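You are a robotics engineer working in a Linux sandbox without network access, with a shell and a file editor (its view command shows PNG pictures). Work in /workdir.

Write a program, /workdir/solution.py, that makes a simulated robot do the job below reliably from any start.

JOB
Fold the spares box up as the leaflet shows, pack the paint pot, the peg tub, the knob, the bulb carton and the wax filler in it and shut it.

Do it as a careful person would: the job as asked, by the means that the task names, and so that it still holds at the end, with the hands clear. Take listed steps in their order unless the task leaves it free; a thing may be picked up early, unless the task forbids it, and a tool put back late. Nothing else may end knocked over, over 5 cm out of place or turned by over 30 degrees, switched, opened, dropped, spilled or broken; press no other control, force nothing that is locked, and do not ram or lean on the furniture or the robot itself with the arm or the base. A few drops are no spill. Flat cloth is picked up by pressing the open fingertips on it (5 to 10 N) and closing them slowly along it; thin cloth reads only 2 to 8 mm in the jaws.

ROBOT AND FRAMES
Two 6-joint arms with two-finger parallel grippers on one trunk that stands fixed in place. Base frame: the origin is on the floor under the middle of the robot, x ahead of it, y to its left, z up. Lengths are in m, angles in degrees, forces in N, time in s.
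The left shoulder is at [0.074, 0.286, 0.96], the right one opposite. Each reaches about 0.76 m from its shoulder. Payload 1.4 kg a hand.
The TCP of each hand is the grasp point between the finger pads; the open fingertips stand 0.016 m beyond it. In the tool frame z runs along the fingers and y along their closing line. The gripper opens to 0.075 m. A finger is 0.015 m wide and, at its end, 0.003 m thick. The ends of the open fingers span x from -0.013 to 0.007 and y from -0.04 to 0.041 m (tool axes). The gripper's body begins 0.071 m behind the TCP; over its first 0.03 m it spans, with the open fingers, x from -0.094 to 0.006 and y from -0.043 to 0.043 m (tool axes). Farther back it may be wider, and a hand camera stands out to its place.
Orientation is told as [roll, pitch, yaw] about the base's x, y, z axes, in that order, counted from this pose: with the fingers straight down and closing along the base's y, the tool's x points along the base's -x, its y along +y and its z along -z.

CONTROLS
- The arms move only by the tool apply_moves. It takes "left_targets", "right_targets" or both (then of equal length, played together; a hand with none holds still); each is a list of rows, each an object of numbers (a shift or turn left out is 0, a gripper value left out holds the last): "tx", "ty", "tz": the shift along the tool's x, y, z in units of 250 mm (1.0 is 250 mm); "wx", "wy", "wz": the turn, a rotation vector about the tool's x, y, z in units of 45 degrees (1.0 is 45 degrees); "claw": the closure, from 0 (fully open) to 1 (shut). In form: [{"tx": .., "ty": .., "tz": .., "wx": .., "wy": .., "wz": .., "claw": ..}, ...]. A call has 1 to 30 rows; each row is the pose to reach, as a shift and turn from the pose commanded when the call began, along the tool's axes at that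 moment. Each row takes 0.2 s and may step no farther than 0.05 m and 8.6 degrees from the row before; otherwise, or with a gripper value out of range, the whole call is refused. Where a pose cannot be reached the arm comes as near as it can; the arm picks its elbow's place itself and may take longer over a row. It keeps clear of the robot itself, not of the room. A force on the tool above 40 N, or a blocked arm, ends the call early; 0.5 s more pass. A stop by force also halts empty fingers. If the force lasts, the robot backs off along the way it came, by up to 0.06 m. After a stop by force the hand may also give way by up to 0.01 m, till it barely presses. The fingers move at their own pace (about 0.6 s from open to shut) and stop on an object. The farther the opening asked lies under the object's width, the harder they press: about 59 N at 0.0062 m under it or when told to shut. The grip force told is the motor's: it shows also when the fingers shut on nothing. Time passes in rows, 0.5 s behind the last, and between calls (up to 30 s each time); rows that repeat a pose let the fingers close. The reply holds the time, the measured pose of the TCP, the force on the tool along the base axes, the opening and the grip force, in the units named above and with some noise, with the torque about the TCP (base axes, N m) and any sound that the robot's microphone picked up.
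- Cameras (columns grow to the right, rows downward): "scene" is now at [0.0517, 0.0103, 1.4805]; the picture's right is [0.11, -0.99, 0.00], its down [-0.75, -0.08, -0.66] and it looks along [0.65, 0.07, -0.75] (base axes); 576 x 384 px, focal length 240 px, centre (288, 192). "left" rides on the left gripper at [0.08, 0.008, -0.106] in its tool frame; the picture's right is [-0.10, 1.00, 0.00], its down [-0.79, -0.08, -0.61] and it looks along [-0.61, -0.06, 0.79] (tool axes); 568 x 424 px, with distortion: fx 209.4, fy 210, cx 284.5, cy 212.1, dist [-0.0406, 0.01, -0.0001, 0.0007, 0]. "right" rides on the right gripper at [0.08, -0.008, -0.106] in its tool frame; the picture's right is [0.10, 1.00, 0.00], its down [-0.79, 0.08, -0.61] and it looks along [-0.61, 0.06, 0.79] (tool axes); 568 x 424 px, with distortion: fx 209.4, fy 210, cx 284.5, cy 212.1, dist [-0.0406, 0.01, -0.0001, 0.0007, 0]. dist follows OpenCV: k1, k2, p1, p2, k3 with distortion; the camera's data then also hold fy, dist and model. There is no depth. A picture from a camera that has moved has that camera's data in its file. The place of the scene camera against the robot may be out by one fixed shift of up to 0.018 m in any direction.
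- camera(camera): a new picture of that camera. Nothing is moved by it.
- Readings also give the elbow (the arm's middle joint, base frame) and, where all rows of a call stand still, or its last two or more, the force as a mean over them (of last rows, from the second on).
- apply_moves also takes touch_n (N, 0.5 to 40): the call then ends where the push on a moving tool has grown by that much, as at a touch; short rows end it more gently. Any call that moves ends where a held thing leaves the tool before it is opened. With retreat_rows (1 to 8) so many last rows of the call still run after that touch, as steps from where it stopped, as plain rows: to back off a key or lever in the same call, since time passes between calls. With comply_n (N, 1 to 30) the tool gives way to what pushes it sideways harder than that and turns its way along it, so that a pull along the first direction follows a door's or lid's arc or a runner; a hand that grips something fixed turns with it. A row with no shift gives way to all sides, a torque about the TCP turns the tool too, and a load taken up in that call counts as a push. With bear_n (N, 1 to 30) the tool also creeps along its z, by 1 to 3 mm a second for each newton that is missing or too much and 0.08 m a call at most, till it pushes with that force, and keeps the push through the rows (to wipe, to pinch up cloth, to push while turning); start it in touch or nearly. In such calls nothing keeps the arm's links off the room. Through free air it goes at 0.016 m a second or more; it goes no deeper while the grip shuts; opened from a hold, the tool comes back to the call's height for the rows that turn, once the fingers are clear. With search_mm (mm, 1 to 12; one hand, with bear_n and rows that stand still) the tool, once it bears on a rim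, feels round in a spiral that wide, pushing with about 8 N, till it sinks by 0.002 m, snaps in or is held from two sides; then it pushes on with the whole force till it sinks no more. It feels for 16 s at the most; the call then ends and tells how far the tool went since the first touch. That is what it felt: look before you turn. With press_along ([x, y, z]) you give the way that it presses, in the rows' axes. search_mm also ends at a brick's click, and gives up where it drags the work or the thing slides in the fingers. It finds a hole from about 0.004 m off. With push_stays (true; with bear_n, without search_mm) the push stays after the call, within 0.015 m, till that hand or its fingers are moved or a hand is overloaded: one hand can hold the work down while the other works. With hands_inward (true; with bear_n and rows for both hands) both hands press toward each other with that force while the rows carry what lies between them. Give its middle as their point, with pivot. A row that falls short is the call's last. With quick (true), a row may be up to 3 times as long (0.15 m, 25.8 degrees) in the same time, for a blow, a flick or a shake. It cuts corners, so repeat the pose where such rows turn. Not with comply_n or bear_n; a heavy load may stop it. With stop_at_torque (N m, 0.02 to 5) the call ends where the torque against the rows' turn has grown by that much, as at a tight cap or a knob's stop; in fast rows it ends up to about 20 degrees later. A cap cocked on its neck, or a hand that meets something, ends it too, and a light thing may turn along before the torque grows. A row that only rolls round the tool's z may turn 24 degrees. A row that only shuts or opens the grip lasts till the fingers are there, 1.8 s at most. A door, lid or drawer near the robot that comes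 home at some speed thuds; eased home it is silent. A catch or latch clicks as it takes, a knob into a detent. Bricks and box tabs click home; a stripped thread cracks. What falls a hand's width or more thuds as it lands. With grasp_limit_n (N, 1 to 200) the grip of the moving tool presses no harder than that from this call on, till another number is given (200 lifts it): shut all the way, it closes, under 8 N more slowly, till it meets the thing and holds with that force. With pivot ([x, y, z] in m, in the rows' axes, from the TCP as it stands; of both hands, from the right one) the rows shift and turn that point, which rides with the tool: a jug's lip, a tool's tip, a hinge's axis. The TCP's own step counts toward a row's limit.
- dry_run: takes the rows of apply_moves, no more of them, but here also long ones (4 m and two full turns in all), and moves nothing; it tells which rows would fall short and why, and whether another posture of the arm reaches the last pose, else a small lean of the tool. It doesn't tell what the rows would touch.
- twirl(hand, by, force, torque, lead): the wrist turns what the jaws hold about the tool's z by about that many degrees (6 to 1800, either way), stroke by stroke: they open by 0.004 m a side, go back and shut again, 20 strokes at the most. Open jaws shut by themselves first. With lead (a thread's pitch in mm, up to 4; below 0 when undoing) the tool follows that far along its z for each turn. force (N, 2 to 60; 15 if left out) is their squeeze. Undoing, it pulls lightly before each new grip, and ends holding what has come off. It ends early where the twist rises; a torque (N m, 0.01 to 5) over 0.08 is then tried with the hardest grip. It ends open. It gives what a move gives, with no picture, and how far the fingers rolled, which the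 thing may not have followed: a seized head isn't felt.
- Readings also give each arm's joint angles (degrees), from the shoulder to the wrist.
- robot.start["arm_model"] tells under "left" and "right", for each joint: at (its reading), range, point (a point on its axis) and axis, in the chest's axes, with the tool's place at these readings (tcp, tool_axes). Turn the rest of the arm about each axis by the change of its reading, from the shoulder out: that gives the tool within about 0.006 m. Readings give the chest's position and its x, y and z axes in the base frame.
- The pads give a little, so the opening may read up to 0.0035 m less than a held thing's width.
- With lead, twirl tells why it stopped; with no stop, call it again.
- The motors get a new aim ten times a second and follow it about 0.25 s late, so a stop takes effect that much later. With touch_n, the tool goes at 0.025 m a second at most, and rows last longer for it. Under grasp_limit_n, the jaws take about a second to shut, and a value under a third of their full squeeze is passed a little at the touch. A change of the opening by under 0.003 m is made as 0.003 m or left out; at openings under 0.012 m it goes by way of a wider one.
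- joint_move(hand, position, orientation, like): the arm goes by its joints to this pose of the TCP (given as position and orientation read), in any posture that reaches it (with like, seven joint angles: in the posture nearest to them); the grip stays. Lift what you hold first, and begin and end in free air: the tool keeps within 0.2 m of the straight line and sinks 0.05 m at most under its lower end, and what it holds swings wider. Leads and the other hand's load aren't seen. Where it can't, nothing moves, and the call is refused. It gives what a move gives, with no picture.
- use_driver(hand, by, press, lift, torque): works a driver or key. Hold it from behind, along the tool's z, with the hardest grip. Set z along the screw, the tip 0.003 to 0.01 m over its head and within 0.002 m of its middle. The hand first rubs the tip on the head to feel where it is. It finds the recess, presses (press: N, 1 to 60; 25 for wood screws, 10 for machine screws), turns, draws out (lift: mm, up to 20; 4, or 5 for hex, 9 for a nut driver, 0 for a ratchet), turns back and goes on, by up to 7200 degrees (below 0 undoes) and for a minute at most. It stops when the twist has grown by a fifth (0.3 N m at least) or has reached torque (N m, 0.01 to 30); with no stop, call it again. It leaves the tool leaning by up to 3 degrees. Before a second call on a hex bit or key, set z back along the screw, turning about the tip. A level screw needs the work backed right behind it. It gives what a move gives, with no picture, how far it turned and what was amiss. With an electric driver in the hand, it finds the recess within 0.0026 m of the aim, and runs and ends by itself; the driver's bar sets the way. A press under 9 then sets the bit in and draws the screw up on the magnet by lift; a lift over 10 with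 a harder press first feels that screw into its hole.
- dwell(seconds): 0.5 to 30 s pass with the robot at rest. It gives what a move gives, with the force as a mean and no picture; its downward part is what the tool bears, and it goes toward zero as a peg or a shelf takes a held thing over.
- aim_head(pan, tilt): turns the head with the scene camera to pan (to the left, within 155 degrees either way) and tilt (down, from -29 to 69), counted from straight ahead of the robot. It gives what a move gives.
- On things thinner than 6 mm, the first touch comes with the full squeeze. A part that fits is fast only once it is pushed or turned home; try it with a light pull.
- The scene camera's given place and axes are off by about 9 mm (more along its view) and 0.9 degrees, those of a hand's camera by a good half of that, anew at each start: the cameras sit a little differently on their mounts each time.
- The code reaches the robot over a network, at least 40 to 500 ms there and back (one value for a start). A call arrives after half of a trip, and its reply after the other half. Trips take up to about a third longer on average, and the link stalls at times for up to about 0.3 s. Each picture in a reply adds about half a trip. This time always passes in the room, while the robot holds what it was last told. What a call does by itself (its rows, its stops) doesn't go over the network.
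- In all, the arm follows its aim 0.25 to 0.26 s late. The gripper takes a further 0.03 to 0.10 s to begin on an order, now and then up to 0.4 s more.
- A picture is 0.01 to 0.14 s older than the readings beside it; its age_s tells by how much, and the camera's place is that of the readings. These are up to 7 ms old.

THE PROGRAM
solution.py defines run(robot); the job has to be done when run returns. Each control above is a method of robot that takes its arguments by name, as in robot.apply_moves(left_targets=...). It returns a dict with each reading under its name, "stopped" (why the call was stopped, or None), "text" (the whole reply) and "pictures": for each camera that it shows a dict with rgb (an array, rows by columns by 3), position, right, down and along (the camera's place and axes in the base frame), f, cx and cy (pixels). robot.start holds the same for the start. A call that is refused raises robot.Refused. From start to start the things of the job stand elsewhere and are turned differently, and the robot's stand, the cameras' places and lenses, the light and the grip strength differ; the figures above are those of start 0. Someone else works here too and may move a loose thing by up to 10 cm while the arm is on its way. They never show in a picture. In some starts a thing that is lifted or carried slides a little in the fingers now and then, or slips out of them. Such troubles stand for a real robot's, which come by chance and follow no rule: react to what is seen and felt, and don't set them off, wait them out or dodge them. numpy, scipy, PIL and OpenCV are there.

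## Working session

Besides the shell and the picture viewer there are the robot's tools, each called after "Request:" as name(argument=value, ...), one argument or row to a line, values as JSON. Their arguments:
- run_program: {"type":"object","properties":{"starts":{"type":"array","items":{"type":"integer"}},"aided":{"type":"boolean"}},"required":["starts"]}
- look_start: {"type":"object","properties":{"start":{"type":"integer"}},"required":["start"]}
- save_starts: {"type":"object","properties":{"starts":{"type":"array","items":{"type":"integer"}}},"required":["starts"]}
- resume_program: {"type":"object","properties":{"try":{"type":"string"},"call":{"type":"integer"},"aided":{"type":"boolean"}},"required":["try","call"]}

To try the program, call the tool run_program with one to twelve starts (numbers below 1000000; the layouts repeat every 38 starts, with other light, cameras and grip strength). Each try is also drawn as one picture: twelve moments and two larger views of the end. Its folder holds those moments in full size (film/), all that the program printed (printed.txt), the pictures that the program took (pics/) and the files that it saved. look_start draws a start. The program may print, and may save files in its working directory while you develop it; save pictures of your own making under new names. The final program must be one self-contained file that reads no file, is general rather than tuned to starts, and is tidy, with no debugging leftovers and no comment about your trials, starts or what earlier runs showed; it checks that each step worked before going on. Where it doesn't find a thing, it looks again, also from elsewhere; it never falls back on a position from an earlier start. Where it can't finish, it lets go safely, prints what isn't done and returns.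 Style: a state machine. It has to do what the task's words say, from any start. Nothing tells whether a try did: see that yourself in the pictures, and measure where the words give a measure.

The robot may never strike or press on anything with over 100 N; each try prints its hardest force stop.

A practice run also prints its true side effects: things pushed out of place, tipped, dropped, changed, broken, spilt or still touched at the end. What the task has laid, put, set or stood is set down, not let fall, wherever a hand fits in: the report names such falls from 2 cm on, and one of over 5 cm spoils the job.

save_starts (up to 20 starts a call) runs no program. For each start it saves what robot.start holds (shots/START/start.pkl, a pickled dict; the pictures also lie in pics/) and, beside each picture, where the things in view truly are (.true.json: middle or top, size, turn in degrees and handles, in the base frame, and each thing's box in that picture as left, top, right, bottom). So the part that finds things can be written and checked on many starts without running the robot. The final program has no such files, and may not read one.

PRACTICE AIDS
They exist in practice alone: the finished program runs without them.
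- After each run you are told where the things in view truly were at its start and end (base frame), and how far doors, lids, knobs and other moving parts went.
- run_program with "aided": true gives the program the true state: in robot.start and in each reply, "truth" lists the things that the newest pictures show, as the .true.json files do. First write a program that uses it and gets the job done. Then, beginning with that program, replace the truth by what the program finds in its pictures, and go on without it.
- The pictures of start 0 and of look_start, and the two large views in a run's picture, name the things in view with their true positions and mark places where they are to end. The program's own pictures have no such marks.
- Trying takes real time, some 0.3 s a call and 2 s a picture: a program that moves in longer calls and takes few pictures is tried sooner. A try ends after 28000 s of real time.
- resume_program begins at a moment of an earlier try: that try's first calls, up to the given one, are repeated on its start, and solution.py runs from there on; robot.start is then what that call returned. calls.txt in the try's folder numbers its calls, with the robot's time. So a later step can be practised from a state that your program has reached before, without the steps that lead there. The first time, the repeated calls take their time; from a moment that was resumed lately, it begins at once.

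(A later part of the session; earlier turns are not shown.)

```bash
cd /workdir; dev/lg 104_start171 | sed -n '/== pack/,$p' | grep -v "^ inspect" | head -70; echo; dev/lg 104_start177 | sed -n '/== pack/,$p' | grep -v "^ inspect" | head -90
```

```text
== pack #681 t=1380
  paint pot L room 20 worth 60 head -30 tilt 20 0 (0.511 0.005 1.9) -> (0.043 0.055 15.0)
 look #692 (0.385 0.162 21.4)  
== pack #706 t=1422
  knob L room 18 worth 51 head -45 tilt 30 -9 (0.526 -0.082 23.2) -> (0.048 -0.060 -45.0)
 look #717 (0.383 0.163 21.3) RBE=80 
== pack #730 t=1459
  peg tub L room 20 worth 58 head 0 tilt 38 0 (0.595 0.002 1.4) -> (0.015 -0.006 -15.0)
Setback: the jaws missed the peg tub.
== recover #737 t=1475
== pack #748 t=1498
  peg tub L room 20 worth 59 head -15 tilt 30 0 (0.535 -0.029 -1.8) -> (0.015 -0.006 -15.0)
== pack #759 t=1519
  bulb carton R room 20 worth 51 head 0 tilt 30 0 (0.615 -0.093 14.6) -> (-0.001 0.015 -0.0)
 look #770 (0.385 0.162 21.3) TK=66 LW=90 
== pack #783 t=1559
  wax filler R room 20 worth 58 head 0 tilt 38 0 (0.559 -0.179 2.0) -> (-0.011 -0.060 0.0)
 look #794 (0.377 0.160 21.0) BW=42 
== pack #806 t=1597
  peg tub L room 20 worth 49 head -15 tilt 30 0 (0.535 -0.029 -1.6) -> (-0.015 0.064 -90.0)
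== pack #817 t=1618
  peg tub L room 20 worth 49 head -45 tilt 30 0 (0.535 -0.029 27.2) -> (-0.015 0.064 -90.0)
== pack #828 t=1639
  peg tub L room 20 worth 49 head -15 tilt 30 0 (0.535 -0.029 -2.6) -> (-0.015 0.064 -90.0)
== pack #839 t=1660
  peg tub L room 20 worth 49 head -15 tilt 30 0 (0.535 -0.029 -2.8) -> (-0.015 0.064 -90.0)
== pack #850 t=1681
  peg tub L room 20 worth 49 head -15 tilt 30 0 (0.535 -0.028 -5.6) -> (-0.015 0.064 -90.0)
== pack #861 t=1702
  peg tub L room 20 worth 49 head -15 tilt 30 0 (0.535 -0.029 -2.4) -> (-0.015 0.064 -90.0)
== pack #872 t=1724
  peg tub L room 20 worth 49 head -15 tilt 30 0 (0.535 -0.029 -5.0) -> (-0.015 0.064 -90.0)
== pack #883 t=1745
  peg tub L room 20 worth 49 head -15 tilt 30 0 (0.535 -0.029 -2.0) -> (-0.015 0.064 -90.0)
== pack #894 t=1766
  peg tub L room 20 worth 49 head -15 tilt 30 0 (0.535 -0.028 -5.6) -> (-0.015 0.064 -90.0)
== pack #905 t=1787
  peg tub L room 20 worth 49 head -15 tilt 30 0 (0.535 -0.029 -4.0) -> (-0.015 0.064 -90.0)
== pack #916 t=1808
  peg tub L room 20 worth 49 head -45 tilt 30 0 (0.535 -0.029 25.1) -> (-0.015 0.064 -90.0)
== pack #927 t=1830
  peg tub L room 20 worth 49 head -15 tilt 30 0 (0.535 -0.029 -5.4) -> (-0.015 0.064 -90.0)
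== pack #938 t=1851
  peg tub L room 20 worth 49 head -15 tilt 30 0 (0.535 -0.028 -2.9) -> (-0.015 0.064 -90.0)
== pack #949 t=1872
  peg tub L room 20 worth 49 head -15 tilt 30 0 (0.535 -0.029 -4.5) -> (-0.015 0.064 -90.0)
== pack #960 t=1893
  peg tub L room 20 worth 49 head -15 tilt 30 0 (0.535 -0.029 -1.9) -> (-0.015 0.064 -90.0)
== pack #971 t=1914
  peg tub L room 20 worth 49 head -15 tilt 30 0 (0.535 -0.029 -2.0) -> (-0.015 0.064 -90.0)
== pack #982 t=1935
== give_up #982 t=1935
Not done: packing, shutting
END #984 t=1938 cpu=146

== pack #652 t=1397
  wax filler L room 17 worth 44 head -150 tilt 45 0 (0.456 -0.214 78.7) -> (-0.006 -0.060 -0.0)
 look #663 (0.368 0.107 14.8)  
== pack #676 t=1446
  knob R room 19 worth 55 head 0 tilt 20 0 (0.562 -0.204 5.3) -> (0.043 -0.030 45.0)
 look #687 (0.369 0.106 14.7) BW=43 TK=64 LBE=82 
== pack #699 t=1486
  bulb carton R room 20 worth 58 head -180 tilt 20 0 (0.526 -0.285 105.0) -> (-0.011 0.035 -0.0)
 look #710 (0.370 0.106 15.1)  
== pack #722 t=1528
  paint pot R room 20 worth 52 head -15 tilt 30 9 (0.653 -0.215 20.4) -> (0.048 0.055 45.0)
  #731 apply_moves stopped in row 12 (right hand): the held thing left the tool; the commanded pose is now the measured one heard: thud
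Setback: the right arm was stopped: stopped in row 12 (right hand): the held thing left the tool; the commanded pose is now the measured one.
== recover #732 t=1549
== pack #742 t=1571
  peg tub R room 20 worth 54 head 0 tilt 30 0 (0.621 -0.296 4.0) -> (-0.015 -0.016 90.0)
Setback: the jaws missed the peg tub.
== recover #749 t=1586
== pack #760 t=1609
  peg tub R room 20 worth 53 head 0 tilt 30 0 (0.653 -0.218 9.5) -> (-0.015 -0.026 105.0)
  #768 apply_moves stopped in row 6 (right hand): the held thing left the tool; the commanded pose is now the measured one 
Setback: a move was stopped: stopped in row 6 (right hand): the held thing left the tool; the commanded pose is now the measured one.
== recover #769 t=1629
  not seen peg tub 1 -1 #780
== pack #780 t=1653
  peg tub R room 20 worth 53 head -30 tilt 30 0 (0.636 -0.218 32.6) -> (-0.015 -0.026 105.0)
  not seen peg tub 1 -1 #784
 look #791 (0.367 0.108 14.9) LBE=82 
  not seen paint pot 1 1 #803
== pack #803 t=1696
  paint pot L room 7 worth 25 head 30 tilt 45 -7 (0.536 0.050 17.6) -> (0.155 0.148 -29.6)
  not seen paint pot 1 1 #807
Setback: the jaws missed the paint pot.
== recover #810 t=1712
  not seen paint pot 1 1 #822
  not seen paint pot 1 -1 #822
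  choose left lid wing room 28 (0.326 0.127 32) 1 30
 look #825 (0.359 0.011 37.2) BW=23 TK=62 RBE=71 RW=97 
  choose room 28 (0.401 0.089 48) 1 20 20 0.04
 look #841 (0.325 0.114 31.2) RBE=80 
== back wall #854 t=1807 (0.380 0.093 47.1) 1 20 20 0.04
 look #858 (0.379 0.092 47.0) TK=67 LBE=84 
 look #862 (0.380 0.091 47.3)  
== pack #887 t=1872
  paint pot R room 20 worth 48 head -15 tilt 30 9 (0.554 0.042 12.2) -> (0.028 0.015 0.0)
 look #898 (0.385 0.090 45.2) LBE=85 
  choose room 20 (0.457 0.012 -24) -1 25 20
 look #914 (0.385 0.089 44.9) TK=67 LBE=84 RBE=81 
  choose room 28 (0.382 0.012 -48) -1 10 0
 look #930 (0.462 0.016 -22.3) BW=37 RW=92 
== pack #943 t=1991
  peg tub L room 7 worth 25 head -30 tilt 38 -8 (0.501 -0.121 -6.3) -> (-0.117 0.188 31.5)
== pack #954 t=2017
  peg tub R room 16 worth 39 head -120 tilt -15 10 (0.454 -0.215 19.3) -> (-0.005 -0.066 60.0)
== pack #965 t=2042
  peg tub R room 20 worth 52 head 0 tilt 20 0 (0.583 -0.227 34.3) -> (-0.015 -0.066 90.0)
== pack #976 t=2065
  peg tub R room 20 worth 53 head 30 tilt 20 0 (0.582 -0.227 1.9) -> (0.000 -0.066 90.0)
== pack #987 t=2088
  peg tub R room 20 worth 53 head 30 tilt 20 0 (0.582 -0.227 1.9) -> (-0.000 -0.066 90.0)
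== pack #998 t=2112
  peg tub R room 20 worth 53 head 30 tilt 20 0 (0.583 -0.228 3.1) -> (-0.005 -0.066 90.0)
== pack #1009 t=2136
  peg tub R room 20 worth 53 head 30 tilt 20 0 (0.582 -0.228 1.1) -> (-0.005 -0.066 90.0)
== pack #1020 t=2159
  peg tub R room 20 worth 51 head 45 tilt 30 0 (0.601 -0.210 -0.6) -> (-0.005 -0.066 90.0)
== pack #1031 t=2182
  peg tub R room 20 worth 53 head 30 tilt 20 0 (0.583 -0.228 3.1) -> (0.000 -0.066 90.0)
== pack #1042 t=2205
  peg tub R room 20 worth 52 head 30 tilt 20 0 (0.583 -0.227 3.3) -> (-0.010 -0.066 90.0)
== pack #1053 t=2229
  peg tub R room 20 worth 51 head 45 tilt 30 0 (0.602 -0.210 -3.0) -> (-0.005 -0.066 90.0)
== pack #1064 t=2252
  peg tub R room 20 worth 53 head 30 tilt 20 0 (0.582 -0.228 -0.0) -> (0.000 -0.066 90.0)
== pack #1075 t=2275
  peg tub R room 20 worth 51 head 15 tilt 30 0 (0.604 -0.209 16.7) -> (-0.005 -0.066 90.0)
== pack #1086 t=2299
  peg tub R room 20 worth 50 head 30 tilt 30 0 (0.624 -0.188 5.9) -> (-0.010 -0.066 90.0)
Setback: the jaws missed the peg tub.
== recover #1093 t=2316
== pack #1104 t=2340
  peg tub R room 16 worth 43 head 15 tilt 30 0 (0.640 -0.175 9.2) -> (-0.005 -0.066 90.0)
== pack #1115 t=2364
== give_up #1115 t=2364
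Not done: packing, shutting
END #1117 t=2367 cpu=144
```

```bash
cd /workdir; dev/pic 104_start171 730-760 -c 4 -s 0.68; cp tmp/a.png tmp/a1.png;  dev/pic 104_start177 722-762 -c 4 -s 0.68
```

```text
(no output)
```

View /workdir/tmp/a1.png

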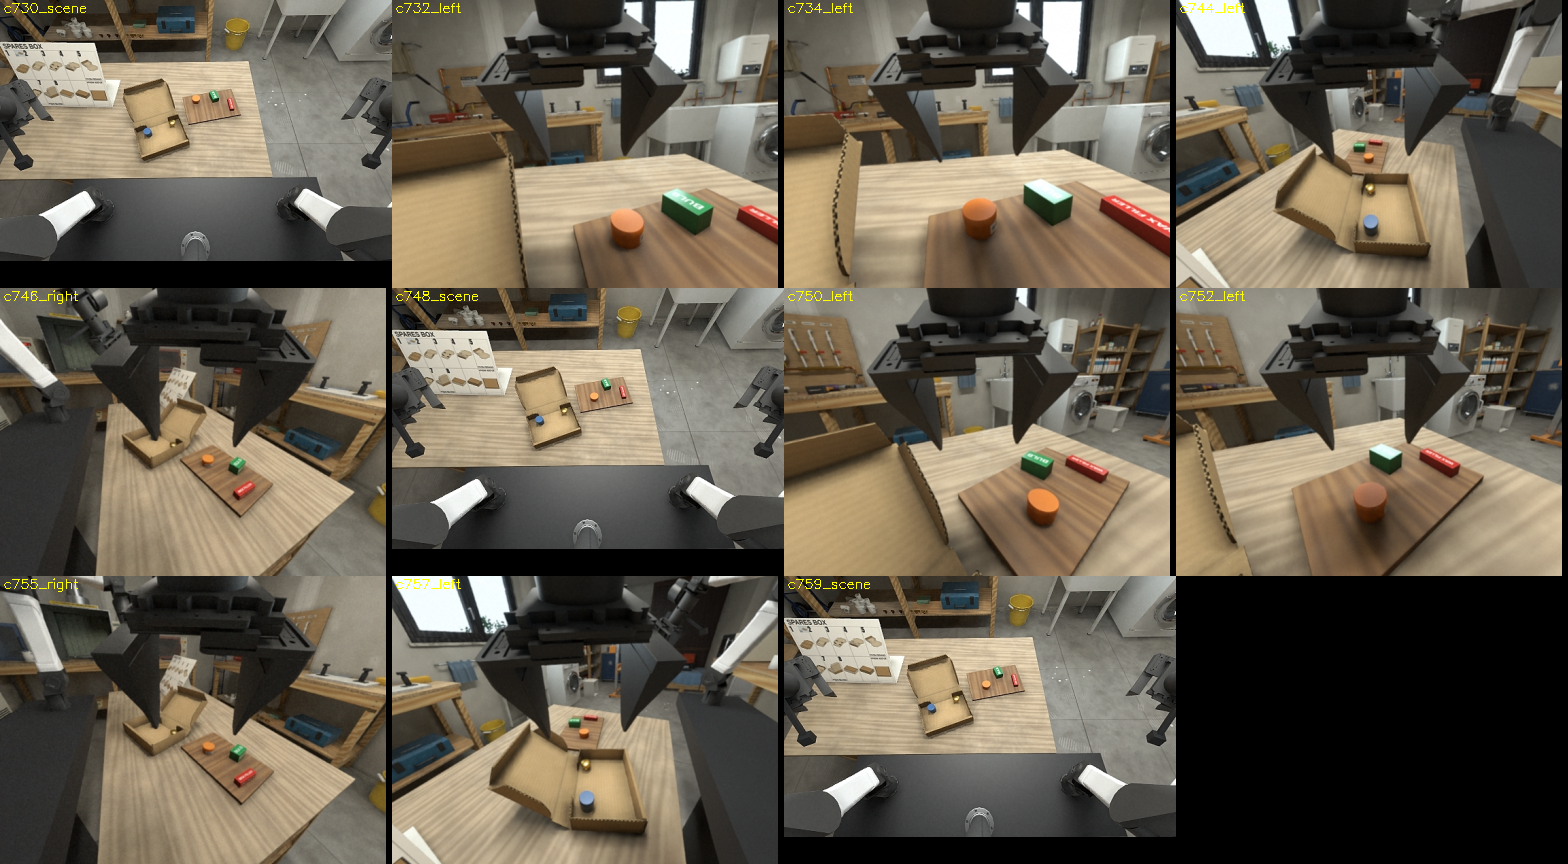

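View /workdir/tmp/a.png

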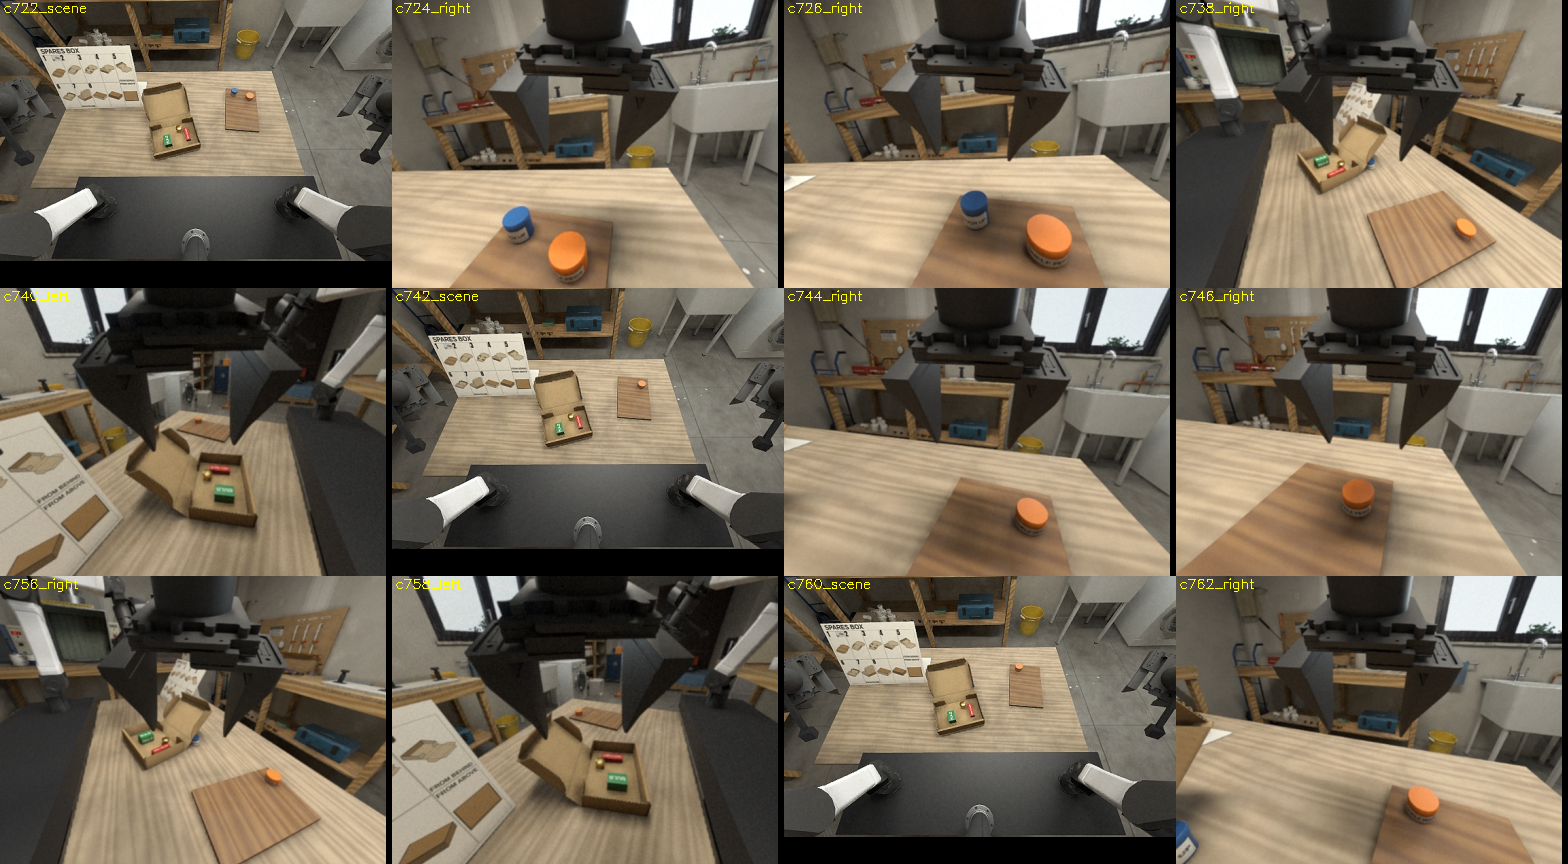

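```bash
cd /workdir; dev/lg 104_start180 | sed -n '/== pack/,$p' | head -64 | cut -c1-170; dev/lg 104_start172 | head -24; cat src/2_box.py | head -50; ls runs/097_start106/pics | head -5; ls runs
```

```text
== pack #650 t=1418
  paint pot L room 20 worth 53 head -30 tilt 38 0 (0.549 -0.061 17.6) -> (0.013 0.045 -75.0)
 look #661 (0.356 0.160 -0.4)  
 inspect #676 (0.352 0.159 -0.2)  
== pack #676 t=1467
  knob L room 19 worth 51 head -60 tilt 45 0 (0.503 -0.141 16.4) -> (0.023 -0.060 0.0)
  #684 apply_moves stopped in row 5 (left hand): the held thing left the tool; the commanded pose is now the measured one 
Setback: a move was stopped: stopped in row 5 (left hand): the held thing left the tool; the commanded pose is now the measured one.
== recover #685 t=1487
 inspect #696 (0.352 0.159 -0.3)  
== pack #696 t=1513
  knob L room 20 worth 53 head -60 tilt 38 0 (0.499 -0.135 16.0) -> (0.018 -0.050 -0.0)
 look #707 (0.357 0.160 0.3) BW=33 RW=106 
 inspect #719 (0.351 0.159 -0.2) LW=80 RW=101 
== pack #719 t=1555
  wax filler R room 19 worth 53 head -180 tilt 20 0 (0.474 -0.241 146.1) -> (-0.006 -0.020 0.0)
 look #730 (0.357 0.159 -0.6) BW=39 RW=95 
 inspect #742 (0.353 0.159 -0.4) RW=100 
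== pack #742 t=1600
  peg tub R room 16 worth 42 head 0 tilt 30 0 (0.608 -0.120 13.0) -> (-0.020 -0.056 60.0)
 look #753 (0.357 0.161 -0.3) RW=89 
 inspect #766 (0.353 0.159 -0.4) RW=99 
== pack #766 t=1644
  bulb carton R room 20 worth 58 head -180 tilt 20 0 (0.563 -0.207 169.1) -> (-0.022 -0.169 45.4)
 inspect #787 (0.351 0.159 -0.4)  
== pack #787 t=1685
  bulb carton L room 15 worth 43 head -180 tilt 10 0 (0.332 -0.011 46.9) -> (-0.026 0.025 -90.0)
 look #798 (0.357 0.159 -0.2) BW=40 TK=63 
 inspect #810 (0.352 0.160 -0.2) BW=36 TK=68 
  choose room 27 (0.457 0.146 32) 1 25 10
 look #813 (0.348 0.160 -0.4) BW=39 
 inspect #826 (0.458 0.150 30.4) RW=89 
== shutting #826 t=1764 (0.458 0.150 30.4) 1 25 10
 look #830 (0.459 0.150 30.5)  
 look #834 (0.459 0.149 30.7)  
 look #861 (0.464 0.145 28.8) TK=64 
Setback: the card does not give way.
== recover #882 t=1848
 inspect #895 (0.462 0.133 28.0) BW=44 LID=19 TK=69 
== shutting #895 t=1880 (0.462 0.133 28.0) 1 25 20
 look #899 (0.464 0.135 27.6) LID=16 TK=79 
Setback: the card does not give way.
== recover #921 t=1919
 inspect #934 (0.461 0.124 27.2) LID=19 TK=72 
== shutting #934 t=1950 (0.461 0.124 27.2) 1 25 10
 look #938 (0.465 0.125 26.8) LID=15 
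Setback: the card does not give way.
== recover #959 t=1988
 inspect #972 (0.462 0.114 26.2) LID=20 
== shutting #972 t=2020 (0.462 0.114 26.2) 1 25 20
 look #976 (0.466 0.117 26.1) LID=16 TK=79 RW=86 
Setback: the card does not give way.
== recover #998 t=2059
 inspect #1011 (0.463 0.107 24.6) LID=20 TK=73 RW=89 
== shutting #1011 t=2090 (0.463 0.107 24.6) 1 25 10
 look #1015 (0.468 0.109 24.2) LID=16 TK=79 RW=86 
Setback: the card does not give way.
== recover #1037 t=2129
 inspect #1050 (0.465 0.099 23.0) LID=21 TK=72 RW=89 
== shutting #1050 t=2161 (0.465 0.099 23.0) 1 25 20
 look #1054 (0.469 0.101 22.8) TK=78 RW=86 
Setback: the card does not give way.
== recover #1076 t=2199
 inspect #1089 (0.465 0.094 22.1) TK=73 
--- runs/104_start172
== survey #0 t=0
== calibrate #4 t=11
 inspect #47 (0.283 0.131 43.4)  
  choose 1 room 7 (0.438 0.223 48) 20 0.04 40 0
  choose -1 room 13 (0.382 0.242 32) 38 -0.04 15 0
 look #50 (0.283 0.131 43.2)  
 look #53 (0.285 0.130 43.3)  
 inspect #72 (0.306 0.124 44.5)  
  choose 1 room 11 (0.467 0.257 44) 30 0 40 -0.045
  choose -1 room 13 (0.382 0.242 32) 38 -0.04 15 0
Setback: no hand can slide the box.
== recover #72 t=187
 inspect #81 (0.305 0.124 44.6)  
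  choose 1 room 9 (0.467 0.257 44) 30 0 40 -0.045
  choose -1 room 13 (0.377 0.242 32) 38 -0.04 15 0
Setback: no hand can slide the box.
== recover #81 t=227
 inspect #90 (0.305 0.125 44.7)  
  choose 1 room 8 (0.467 0.252 48) 20 0 40 -0.045
  choose -1 room 12 (0.382 0.237 34) 38 -0.04 15 0
Setback: no hand can slide the box.
== recover #90 t=266
 inspect #99 (0.305 0.125 44.7)  
# ---------------------------------------------------------------------------------------------
# The box: flat panels on creases
# ---------------------------------------------------------------------------------------------

CARD = 0.0028
SIDE_Y, EAR_X, WALL_X, LID_X, FLAP_X, WING_Y = 0.1065, 0.0731, 0.0766, 0.1237, 0.267, 0.1018
EDGE_Y = 0.1537
SIDE_NAME = {LEFT: 'left', RIGHT: 'right'}
SIDES = ('left side', 'right side')


def both_halves(half):
    return half + [(x, -y) for x, y in reversed(half)]


def blank_panels():
    """Rows of name, parent, a point on the crease, the crease's axis and the flat outline."""
    rows = [
        ('floor', None, (0, 0), Z, both_halves([(-WALL_X, SIDE_Y), (WALL_X, SIDE_Y)])),
        ('front wall', 'floor', (-WALL_X, 0), Y, both_halves([(-0.1236, 0.107), (-WALL_X, 0.107)])),
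        ('wall top', 'front wall', (-0.1236, 0), Y,
         both_halves([(-0.1304, 0.1035), (-0.1236, 0.1035)])),
        ('inner wall', 'wall top', (-0.1304, 0), Y,
         both_halves([(-0.1765, 0.101), (-0.1304, 0.1035)])),
        ('back wall', 'floor', (WALL_X, 0), -Y, both_halves([(WALL_X, 0.107), (LID_X, 0.107)])),
        ('lid', 'back wall', (LID_X, 0), -Y, both_halves([(LID_X, WING_Y), (FLAP_X, WING_Y)])),
        ('lid flap', 'lid', (FLAP_X, 0), -Y, both_halves([(FLAP_X, 0.0965), (0.3056, 0.087)]))]
    for side, name in SIDE_NAME.items():
        for part, parent, (x, y), axis, outline in (
                ('side', 'floor', (0, SIDE_Y), side * X,
                 [(-EAR_X, SIDE_Y), (-EAR_X, EDGE_Y), (EAR_X, EDGE_Y), (EAR_X, SIDE_Y)]),
                ('front ear', f'{name} side', (-EAR_X, 0), Y,
                 [(-0.134, 0.11), (-0.134, 0.142), (-0.1144, 0.1518), (-EAR_X, 0.1518),
                  (-EAR_X, 0.11)]),
                ('back ear', f'{name} side', (EAR_X, 0), -Y,
                 [(EAR_X, 0.11), (EAR_X, 0.1518), (0.1076, 0.1518), (0.126, 0.142), (0.126, 0.11)]),
                ('lid wing', 'lid', (0, WING_Y), side * X,
                 [(0.1283, WING_Y), (0.1326, 0.115), (0.144, 0.126), (0.171, 0.141),
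                  (0.244, 0.141), (0.2594, WING_Y)])):
            outline = [(u, side * v) for u, v in outline][::side]
            rows.append((f'{name} {part}', parent, (x, side * y), axis, outline))
    return rows


class Blank:
    """The cut of the blank, with points along the panels' edges for matching to pictures."""

    def __init__(self):
        self.names, parents, points, axes, outlines = zip(*blank_panels())
        self.parents = [None if name is None else self.names.index(name) for name in parents]
000_left.json
000_left.png
000_right.json
000_right.png
000_scene.json
003_start0
004_start0
005_start0
006_start7
007_start7
008_start7
009_start7
010_start7
011_start7
012_start7
013_start7
014_start7
015_start14
016_start14
017_start14
018_start14
019_start14
020_start14
021_start14
022_start14
023_start14
024_start14
025_start14
026_start14
027_start14
028_start14
029_start14
030_start14
031_start14
032_start14
033_start14
034_start14
035_start14
036_start14
037_start14
038_start14
039_start14
040_start14
041_start14
042_start14
043_start14
044_start14
045_start14
046_start14
047_start14
048_start14
049_start14
050_start14
051_start14
052_start14
053_start14
054_start14
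055_start1
055_start14
055_start8
056_start0
056_start10
056_start11
056_start12
056_start13
056_start2
056_start3
056_start4
056_start5
056_start6
056_start7
056_start9
057_start15
057_start16
057_start17
057_start18
057_start19
057_start20
057_start21
057_start22
057_start23
057_start24
057_start25
057_start26
058_start27
058_start28
058_start29
058_start30
058_start31
058_start32
058_start33
058_start34
058_start35
058_start36
058_start37
059_start1
059_start14
059_start9
060_start14
060_start9
061_start14
062_start14
063_start14
064_start14
065_start14
066_start14
067_start14
068_start14
069_start14
070_start14
071_start14
072_start14
073_start14
074_start14
075_start14
076_start14
077_start14
078_start14
079_start0
079_start1
079_start12
079_start15
079_start19
079_start20
079_start23
079_start3
079_start31
079_start36
079_start5
079_start7
080_start0
080_start1
080_start12
080_start19
080_start31
080_start36
081_start12
082_start12
083_start12
083_start19
083_start20
083_start30
083_start31
083_start36
084_start12
085_start31
086_start12
087_start12
088_start12
089_start40
089_start41
089_start43
089_start45
089_start50
089_start53
089_start61
089_start62
089_start64
089_start68
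089_start71
089_start74
090_start43
091_start43
092_start43
093_start43
094_start43
095_start43
096_start43
097_start106
097_start109
097_start110
097_start76
097_start77
097_start80
097_start82
097_start84
097_start85
097_start86
097_start87
097_start89
098_start77
099_start82
100_start128
100_start130
100_start131
100_start132
100_start133
100_start134
100_start135
100_start136
100_start139
100_start141
100_start142
100_start143
101_start128
102_start128
103_start128
104_start168
104_start169
104_start170
104_start171
104_start172
104_start173
104_start174
104_start177
104_start179
104_start180
104_start181
104_start183
```

```bash
cd /workdir; cat src/5_plan.py
```

```text
# ---------------------------------------------------------------------------------------------
# Planning: where the box has to lie for a step, and how the arms get to their poses
# ---------------------------------------------------------------------------------------------

AMPLE, ENOUGH, SCANT = 0.028, 0.012, 0.002  # room to spare
PLACES = grid(span(0.27, 0.55, 0.02), span(-0.16, 0.28, 0.02), span(-48, 104, 4))  # x, y, yaw
NEARBY = grid(span(-0.02, 0.02, 0.005), span(-0.02, 0.02, 0.005), span(-8, 8, 2))
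NO_LOAD = np.zeros((0, 4))  # a load is given as balls in the hand frame


def leaning(side, lean=0.0, pitch=0.0, yaw=0.0):
    """A hand that leans out to one side, its fingers pitched forward, turned about their line."""
    return turn(X, -side * lean) @ turn(Y, -pitch) @ turn(Z, yaw) @ DOWN


def parked_pose(side):
    """Out of the scene camera's view of the table."""
    return shift(0.275, 0.455 * side, 0.315) @ turn(Z, 35 * side) @ leaning(side, pitch=35)


def watching_pose(side):
    """Out of the way, with the hand's camera on the place where the box is worked on."""
    return shift(0.36, 0.03 + 0.27 * side, 0.27) @ turn(Z, -60 * side) @ leaning(side, pitch=25)


def facing_pose(side):
    """Another view of that place, from nearer the robot."""
    return shift(0.34, 0.03 + 0.17 * side, 0.3) @ turn(Z, -25 * side) @ leaning(side, pitch=35)


def distance_between(places, place):
    change = places - place
    return np.hypot(change[..., 0], change[..., 1]) + 0.003 * abs(change[..., 2])


class Rehearsal:
    """Takes the place of a Performer to note the poses that a step needs, in the box frame."""

    def __init__(self, box):
        self.box = box.changed(pose=np.eye(4))
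        self.hands, self.gaps, self.moments = {}, {}, []

    def angle(self, name):
        return self.box.angles[name]

    def expect(self, angles):
        self.box = self.box.changed(angles)

    def move(self, side, poses, gap=None, step=None):
        self.gaps[side] = self.gaps.get(side, FULL_GAP) if gap is None else gap
        self.moments += [(side, pose, self.gaps[side], self.hands.get(-side))
                         for pose in poses[:-1:3] + poses[-1:]]
        self.hands[side] = poses[-1]

    def reach(self, side, pose, gap):
        self.move(side, [pose], gap)

    def leave(self, side):
        self.hands.pop(side, None)

    def tip(self, side):
        return self.hands[side][:3, 3]

    def table_offset(self, side, pose):
        return 0.0

    def jaws(self, side, gap, force=None):
        self.gaps[side] = gap

    def grip(self, side, reads):
        self.gaps[side] = reads[1]

    def heard(self, sound):
        return True

    def pinch(self, side, gap):
        return True

    def push(self, side, poses, forces, step=None):
        self.move(side, poses)

    def lever(self, side, path, stride, most):
        self.move(side, path[::4] + path[-1:])

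    def steer(self, side, path, most):
        self.move(side, path)

    def skim(self, side, path):
        self.move(side, path)
        return 0.0

    def press(self, side, pose, force=None):
        self.move(side, [pose])

    def _pass(self, *arguments, **options):
        """What happens without a change of pose needs no rehearsal."""

    look = wait = arrived = _pass
    sink = press


class Slides:
    """The roomiest ways along which the box can be slid from where it lies."""

    SCALE = np.array([1, 1, 0.005])  # a degree's turn moves the lid's end by about so much

    def __init__(self, planner, box):
        self.room_at = lambda places: planner.box_room(box, placed(*places.T))
        self.nodes = np.vstack([place_of(box.pose), PLACES])
        self.tree = cKDTree(self.nodes * self.SCALE)
        room = self.room_at(self.nodes)
        self.tolls = self.toll(room)
        lengths, near = self.tree.query(self.tree.data, 27)
        costs = (lengths * (self.tolls[:, None] + self.tolls[near]) / 2).ravel()
        graph = csr_matrix((costs, near.ravel(), np.arange(0, near.size + 1, 27)))
        self.costs, before = dijkstra(graph, False, 0, return_predecessors=True)
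        self.before = before = np.maximum(before, 0)
        self.worst = np.where(room < room[0], room, AMPLE)
        while before.any():
            self.worst, before = np.minimum(self.worst, self.worst[before]), before[before]

    @staticmethod
    def toll(room):
        return 1 + (np.maximum(0.055 - room, 0) / 0.02) ** 4

    def last_nodes(self, places):
        lengths, near = self.tree.query(places * self.SCALE, 8)
        best = (self.costs[near] + 1.5 * lengths * self.tolls[near]).argmin(1)
        return near[np.arange(len(places)), best]

    def narrowest(self, places):
        """The least room on the way to each place, where that is less than the box has now."""
        return self.worst[self.last_nodes(places)]

    def path(self, goal, count=17):
        """Evenly spaced places from the box's own to the goal."""
        def lengths(places):
            return norm(np.diff(places, axis=0) * self.SCALE, axis=1)

        nodes = list(self.last_nodes(goal[None]))
        while nodes[-1]:
            nodes.append(self.before[nodes[-1]])
        corners = np.vstack([self.nodes[nodes[::-1]], goal])
        along = np.r_[0, np.cumsum(lengths(corners))]
        path = np.stack([np.interp(np.linspace(0, along[-1], count), along, values)
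                         for values in corners.T], 1)
        paths = [np.linspace(corners[0], goal, count)]
        for _ in range(6):
            path = np.vstack([path[0], (path[:-2] + 2 * path[1:-1] + path[2:]) / 4, goal])
            paths.append(path)
        return min(paths, key=lambda path: lengths(path) @ self.toll(self.room_at(path[1:])))


class Planner:
    def __init__(self, rig, room):
        self.arms, self.camera_seats, self.room = rig.arms, rig.camera_seats, room
        self.tried = collections.Counter()  # how often each step has been made in each style

    def box_room(self, box, poses):
        """How much room the box has, folded as it is, at each of these poses."""
        points = carry(poses, box.changed(pose=np.eye(4)).edges()[0][::4])
        floor = carry(poses, BLANK.corners[0])
        on_table = np.minimum(Room.read(self.room.on_table, points).min(-1) + 0.075,
                              Room.read(self.room.on_table, floor).min(-1) + 0.015)
        beside = np.minimum(self.room.clearance(points, np.zeros(points.shape[-2])),
                            points[..., 0].min(-1) - BEAM_FRONT)
        return np.minimum(on_table, 1.5 * (beside + 0.004))

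    def arm_room(self, side, poses, other_poses, hand=hand_balls(0.05)):
        """How much room an arm has at each of these poses, beside the other arm at its own."""
        joints, room = self.arms[side].reach(poses)
        balls = self.arms[side].balls(joints)
        other_balls = self.arms[-side].balls(self.arms[-side].reach(other_poses)[0])
        middles = carry(poses, hand[:, :3])
        over_table = np.where(middles[..., 2] < 0.008, Room.read(self.room.on_table, middles), 1)
        return np.min([room, trunk_clearance(*balls) - 0.004, self.room.from_tall(*balls),
                       ball_clearance(*balls, *other_balls) - 0.008,
                       self.room.clearance(middles, hand[:, 3]), over_table.min(-1)], 0)

    def step_room(self, moments, poses, room, least):
        """The least room during a step, for the box at each pose; exact only above `least`."""
        room = np.minimum(room, AMPLE)
        mixed = sorted(enumerate(moments), key=lambda entry: entry[0] % 7)
        for thorough, (_, (side, hand, gap, other)) in itertools.product((False, True), mixed):
            alive = np.flatnonzero(room > least)
            if not len(alive):
                break
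            if thorough:
                beside = parked_pose(-side) if other is None else poses[alive] @ other
                found = self.arm_room(side, poses[alive] @ hand, beside, hand_balls(gap))
            else:
                found = self.arms[side].reach(poses[alive] @ hand)[1]
            room[alive] = np.minimum(room[alive], found)
        return room

    def choose(self, step, styles, box, places, on_the_way=AMPLE):
        """The best of these places and styles for a step: its room, the place and the style."""
        poses = placed(*places.T)
        free = np.minimum(self.box_room(box, poses), on_the_way)
        effort = 0.012 * distance_between(places, place_of(box.pose))
        best = (-0.02, -0.02, places[0], None)
        for ranks in sorted(grid(*(range(len(ways)) for ways in styles.values())), key=sum):
            style = {name: ways[rank] for (name, ways), rank in zip(styles.items(), ranks)}
            doubt = 0.005 * self.tried[step, *style.values()]
            cost = effort + 0.0012 * sum(ranks) + doubt
            if best[0] + cost.min() < AMPLE:
                rehearsal = Rehearsal(box)
                step(rehearsal, **style)
                room = self.step_room(rehearsal.moments, poses, free, best[0] + cost)
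                k = (room - cost).argmax()
                if room[k] - cost[k] > best[0]:
                    best = (room[k] - cost[k], room[k] - doubt, places[k], style)
        return best[1:]

    def best_place(self, step, styles, box, slides):
        """Where and how a step is best made: on a coarse grid, then on a fine one round that."""
        def best_of(places):
            return self.choose(step, styles, box, places, slides.narrowest(places))

        room, place, style = best_of(PLACES[PLACES[:, 2] % 8 == 0])
        return best_of(place + NEARBY) if room < AMPLE - 0.008 else (room, place, style)

    def calibration_views(self, side, blank, count=8):
        """Hand poses, as unlike as may be, from which the hand's camera sees most of the blank."""
        arm = self.arms[side]
        x, y, z, lean, pitch, yaw = np.random.default_rng(0).uniform(
            [0.25, -0.15, 0.09, -50, -10, -100], [0.52, 0.28, 0.22, 50, 45, 100], (6000, 6)).T
        high_views = [watching_pose(side), shift(0.36, 0.15 * side, 0.28) @ leaning(side, pitch=25)]
        poses = np.concatenate([high_views, shift(x, y, z) @ leaning(side, lean, pitch, yaw)])
        marks = carry(blank.pose, grid((-0.17, -0.07, 0.07, 0.26), (-0.12, 0.12), [0]))
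        right, down, along = np.moveaxis(carry(inv(poses @ self.camera_seats[side]), marks), -1, 0)
        seen = ((abs(right) < 1.25 * along) & (abs(down) < 0.95 * along)).sum(-1)
        good = ((seen >= 7) & (self.arm_room(side, poses, parked_pose(-side)) > 0.035)
                & (carry(poses, HAND_BALLS[:, :3])[..., 2].min(-1) > 0.11))
        good[:2] = True
        poses = poses[good]
        joints, chosen = arm.reach(poses)[0], [1, 0]
        apart = norm((joints[:, None] - joints) * [1.5, 1.5, 1.5, 1, 1, 0.7], axis=-1)
        while len(chosen) < count:
            chosen.append(apart[chosen].min(0).argmax())
        tour = [chosen.pop(0)]
        while chosen:
            tour.append(chosen.pop(apart[tour[-1], chosen].argmin()))
        return poses[tour]

    def keeping_hold(self, side, hold, box, path, pad):
        """For how many places of a path a hand can keep a hold on the box, and how good it is."""
        poses, hand = placed(*path.T), hand_balls(FULL_GAP if pad else 0.04)
        ends = backed(hold, 0.06), off_edge(side, hold, 0) if pad else hold
        room = np.min([self.arm_room(side, poses @ end, parked_pose(-side), hand)
                       for end in ends], 0)
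        body = carry(box.pose @ hold, HAND_BALLS[:, :3])
        room = np.minimum.accumulate(room * (box.clearance(body, HAND_BALLS[:, 3]) > 0.012))
        count = int((room > SCANT).sum())
        worth = min(room[count - 1], AMPLE)
        if pad:
            ways = unit(np.gradient((poses @ hold)[:, :3, 3], axis=0))
            worth -= 0.025 * max(0.1, self.arms[side].digging(poses @ hold, ways).max())
        return count, worth

    def slide_holds(self, box, path):
        """What leads the box farthest along a path: one hand on a wall, or else both hands on the
        blank's edges. Returns the holds, what the jaws should read, and the path as far as that."""
        def best(side, holds, pad):
            rated = [self.keeping_hold(side, hold, box, path, pad) for hold in holds]
            rank = max(range(len(holds)), key=lambda k: (rated[k][0], rated[k][1] - 3e-4 * k))
            return *rated[rank], holds[rank]

        options = []
        for (holds, reads), side in itertools.product(wall_holds(box), SIDE_NAME):
            count, worth, hold = best(side, holds, False)
            options.append((count, worth, {side: hold}, reads))
        for along in () if options else (0.04, 0, 0.09, -0.05, -0.1):
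            styles = grid((10, 25, -20), (15, 0, 30, -15, -30))
            pads = {side: [pad_on_edge(side, along, pitch, twist=twist) for twist, pitch in styles]
                    for side in SIDE_NAME}
            counts, worths, holds = zip(*(best(side, pads[side], True) for side in pads))
            worth = min(worths) - 0.02 * abs(along - 0.04)
            options.append((min(counts), worth, dict(zip(pads, holds)), None))
        count, _, holds, reads = max(options, key=lambda option: option[:2])
        if count < 3:
            raise Setback('no hand can slide the box')
        return holds, reads, path[:count]

    def route(self, side, start, goal, other_joints, box, load=NO_LOAD):
        """Joint angles that lead an arm from start to goal, clear of everything."""
        arm = self.arms[side]
        other = self.arms[-side].balls(other_joints)
        hand = np.vstack([hand_balls(FULL_GAP), load])

        def room(joints):
            balls = arm.balls(joints)
            middles = carry(arm.true_pose(joints), hand[:, :3])
            return np.min([trunk_clearance(*balls), ball_clearance(*balls, *other),
                           self.room.from_tall(*balls), self.room.clearance(middles, hand[:, 3]),
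                           box.clearance(middles, hand[:, 3]),
                           (middles[..., 2] - hand[:, 3]).min(-1)], 0)

        def via(pose):
            return np.clip(arm.reach(pose)[0], JOINT_RANGE[0] + 4, JOINT_RANGE[1] - 4)

        ends = [[[]] + [[via(shift(x, 0, z) @ arm.true_pose(end))]
                        for x, z in ((0, 0.05), (0, 0.11), (0.04, 0.17))] for end in (start, goal)]
        middles = [[], [via(raised(watching_pose(side), 0.04))]]
        routes = [first + middle + last + [goal]
                  for first, middle, last in itertools.product(ends[0], middles, ends[1])]
        routes.sort(key=lambda route: abs(np.diff([start] + route, axis=0))[:, :5].sum())
        at_ends, rated = room(np.array([start, goal])), []
        for route in routes:
            joints = np.vstack([np.linspace(a, b, 14) for a, b in zip([start] + route, route)])
            places = arm.links(joints)[-1][:, :3, 3]
            from_ends = norm(places - places[[0, -1], None], axis=-1)
            wanted = np.minimum((at_ends[:, None] - 0.003 + 0.1 * from_ends).min(0), 0.025)
            rated.append((room(joints) - wanted).min())
            if rated[-1] >= 0:
                break
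        return routes[int(np.argmax(rated))]
```

```bash
cd /workdir; dev/pic 104_start180 805-810,822-900 -c 4 -s 0.68; grep -n "def shut_lid" -B32 -A62 src/6_folds.py
```

```text
379-    hold = front_grip(-side, lean, along)
380-    do.reach(side, raised(rod(0, y=0.15), 0.07), 0.0)
381-    take(do, -side, hold, 0.035, DOUBLE_WALL)
382-    do.look(side)
383-    do.move(-side, [nosed_up(9) @ hold])
384-    do.move(side, [rod(0, y=0.15, off=-0.007), rod(0, y=0.085, off=-0.007)], step=0.012)
385-    do.move(-side, [raised(hold, -0.012)])
386-    do.lever(side, [rod(angle) for angle in span(6, 87, 2)], 0.015, 12)
387-    do.wait(SET_TIME)
388-    do.move(side, [*(rod(angle, off=0.01) for angle in (80, 60, 40)), rod(35, y=0.17, off=0.02)])
389-    do.expect({'back wall': 42, 'lid': 2})
390-    let_go(do, -side, hold, 0.03)
391-
392-
393-def astride(side, point, gap, lean, pitch=20):
394-    """Jaws that close along the box's x, with the front fingertip at a point."""
395-    pose = shift(*point) @ leaning(side, lean, pitch, -90 * side)
396-    return pose @ shift(y=np.sign(pose[0, 1]) * gap / 2)
397-
398-
399-def push_lid(do, side, pitch, last):
400-    """Push the lid from behind till it has been raised by this angle. Returns the hand's pose."""
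401-    def rod(angle, off=0.003):
402-        x, y = (np.interp(angle, (70, 115), ends) for ends in ((0.22, 0.225), (0.075, 0.035)))
403-        return behind_lid(side, angle, x, pitch, y, off, crease)
404-
405-    first, crease = do.box.raised_lid(), do.angle('lid')
406-    do.move(side, [rod(first, 0.035)])
407-    do.lever(side, [rod(angle) for angle in span(min(first, last) - 8, last, 2)], 0.02, 8)
408-    return rod
409-
410-
411:def shut_lid(do, side, pitch, lean):
412-    """Crease the lid while the other hand holds the box, bring it over, and tuck its flap in."""
413-    def beside_lid():
414-        return behind_lid(side, do.box.raised_lid(), 0.22, pitch, 0.15, 0.035, do.angle('lid'))
415-
416-    if do.angle('lid') < 10:
417-        hold = front_grip(-side, 40, 0.06)
418-        do.reach(side, beside_lid(), 0.0)
419-        take(do, -side, hold, 0.035, DOUBLE_WALL)
420-        do.look(side)
421-        rod = push_lid(do, side, pitch, 127)
422-        do.wait(3)
423-        do.move(side, [rod(angle, 0.012) for angle in span(120, 60, 12)])
424-        do.expect({'back wall': 48, 'lid': 15})
425-        do.move(side, [beside_lid()])
426-        do.move(-side, [hold])
427-        let_go(do, -side, hold, 0.03)
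428-    do.reach(side, beside_lid(), 0.0)
429-    stop = astride(-side, (-0.081, side * 0.03, 0.02), 0, lean, 40)
430-    do.reach(-side, shift(-0.02, 0, 0.04) @ stop, 0.0)
431-    do.look(-side)
432-    do.move(-side, [shift(-0.01) @ stop, stop], step=0.01)
433-    rod = push_lid(do, side, pitch, 153)
434-    do.expect({'back wall': 89, 'lid': 64})
435-    tuck_flap(do, side, lean, stop, rod(153, 0.04))
436-
437-
438-def tuck_flap(do, side, lean, stop, clear):
439-    """One finger keeps the lid down and the other bends the flap in behind the front wall, while
440-    the other hand backs the box up. The flap's spring then holds the lid shut."""
441-    def jaws_at(x, z, gap=0.038):
442-        return astride(-side, (x, -side * 0.01, z), gap, lean)
443-
444-    backing = astride(side, (0.089, side * 0.01, 0.025), 0, 25, 0)
445-    do.move(-side, [shift(-0.035) @ stop, jaws_at(-0.125, 0.14), jaws_at(-0.075, 0.145)], 0.038)
446-    do.look(-side)
447-    do.move(-side, [jaws_at(-0.072, 0.115), jaws_at(-0.073, 0.088)], step=0.01)
448-    do.move(side, [clear, shift(0.025, 0, 0.07) @ backing, shift(0.02) @ backing])
449-    do.move(side, [backing], step=0.008)
450-    do.steer(-side, [jaws_at(*at) for at in ((-0.065, 0.085), (-0.057, 0.081), (-0.057, 0.071),
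451-                                             (-0.058, 0.061), (-0.059, 0.053))], 0.012)
452-    do.move(-side, [jaws_at(-0.075, 0.055), jaws_at(-0.09, 0.052)], step=0.008)
453-    do.press(-side, jaws_at(-0.09, 0.037), 5)
454-    do.wait(SET_TIME)
455-    do.expect(SHUT)
456-    do.move(side, [shift(0.02) @ backing, shift(0.025, 0, 0.07) @ backing])
457-    do.move(-side, [jaws_at(-0.09, 0.04), jaws_at(-0.095, 0.11)], step=0.01)
458-
459-
460-def press_lid(do, side, pitch, lean):
461-    """Press a lid whose flap is in all the way down, and then the rim of the front wall."""
462-    lid, rim = (shift(x, side * 0.01, z) @ leaning(side, lean, pitch)
463-                for x, z in ((-0.05, 0.047), (-0.071, 0.05)))
464-    do.reach(side, raised(lid, 0.07), 0.0)
465-    do.look(side)
466-    for pose, force in ((lid, 6), (rim, 13)):
467-        do.move(side, [raised(pose, 0.025), raised(pose, 0.003)], step=0.01)
468-        do.press(side, pose, force)
469-        do.wait(SET_TIME)
470-        do.move(side, [pose, raised(pose, 0.025)], step=0.01)
471-    do.expect(SHUT)
472-    do.move(side, [raised(rim, 0.07)])
473-
```

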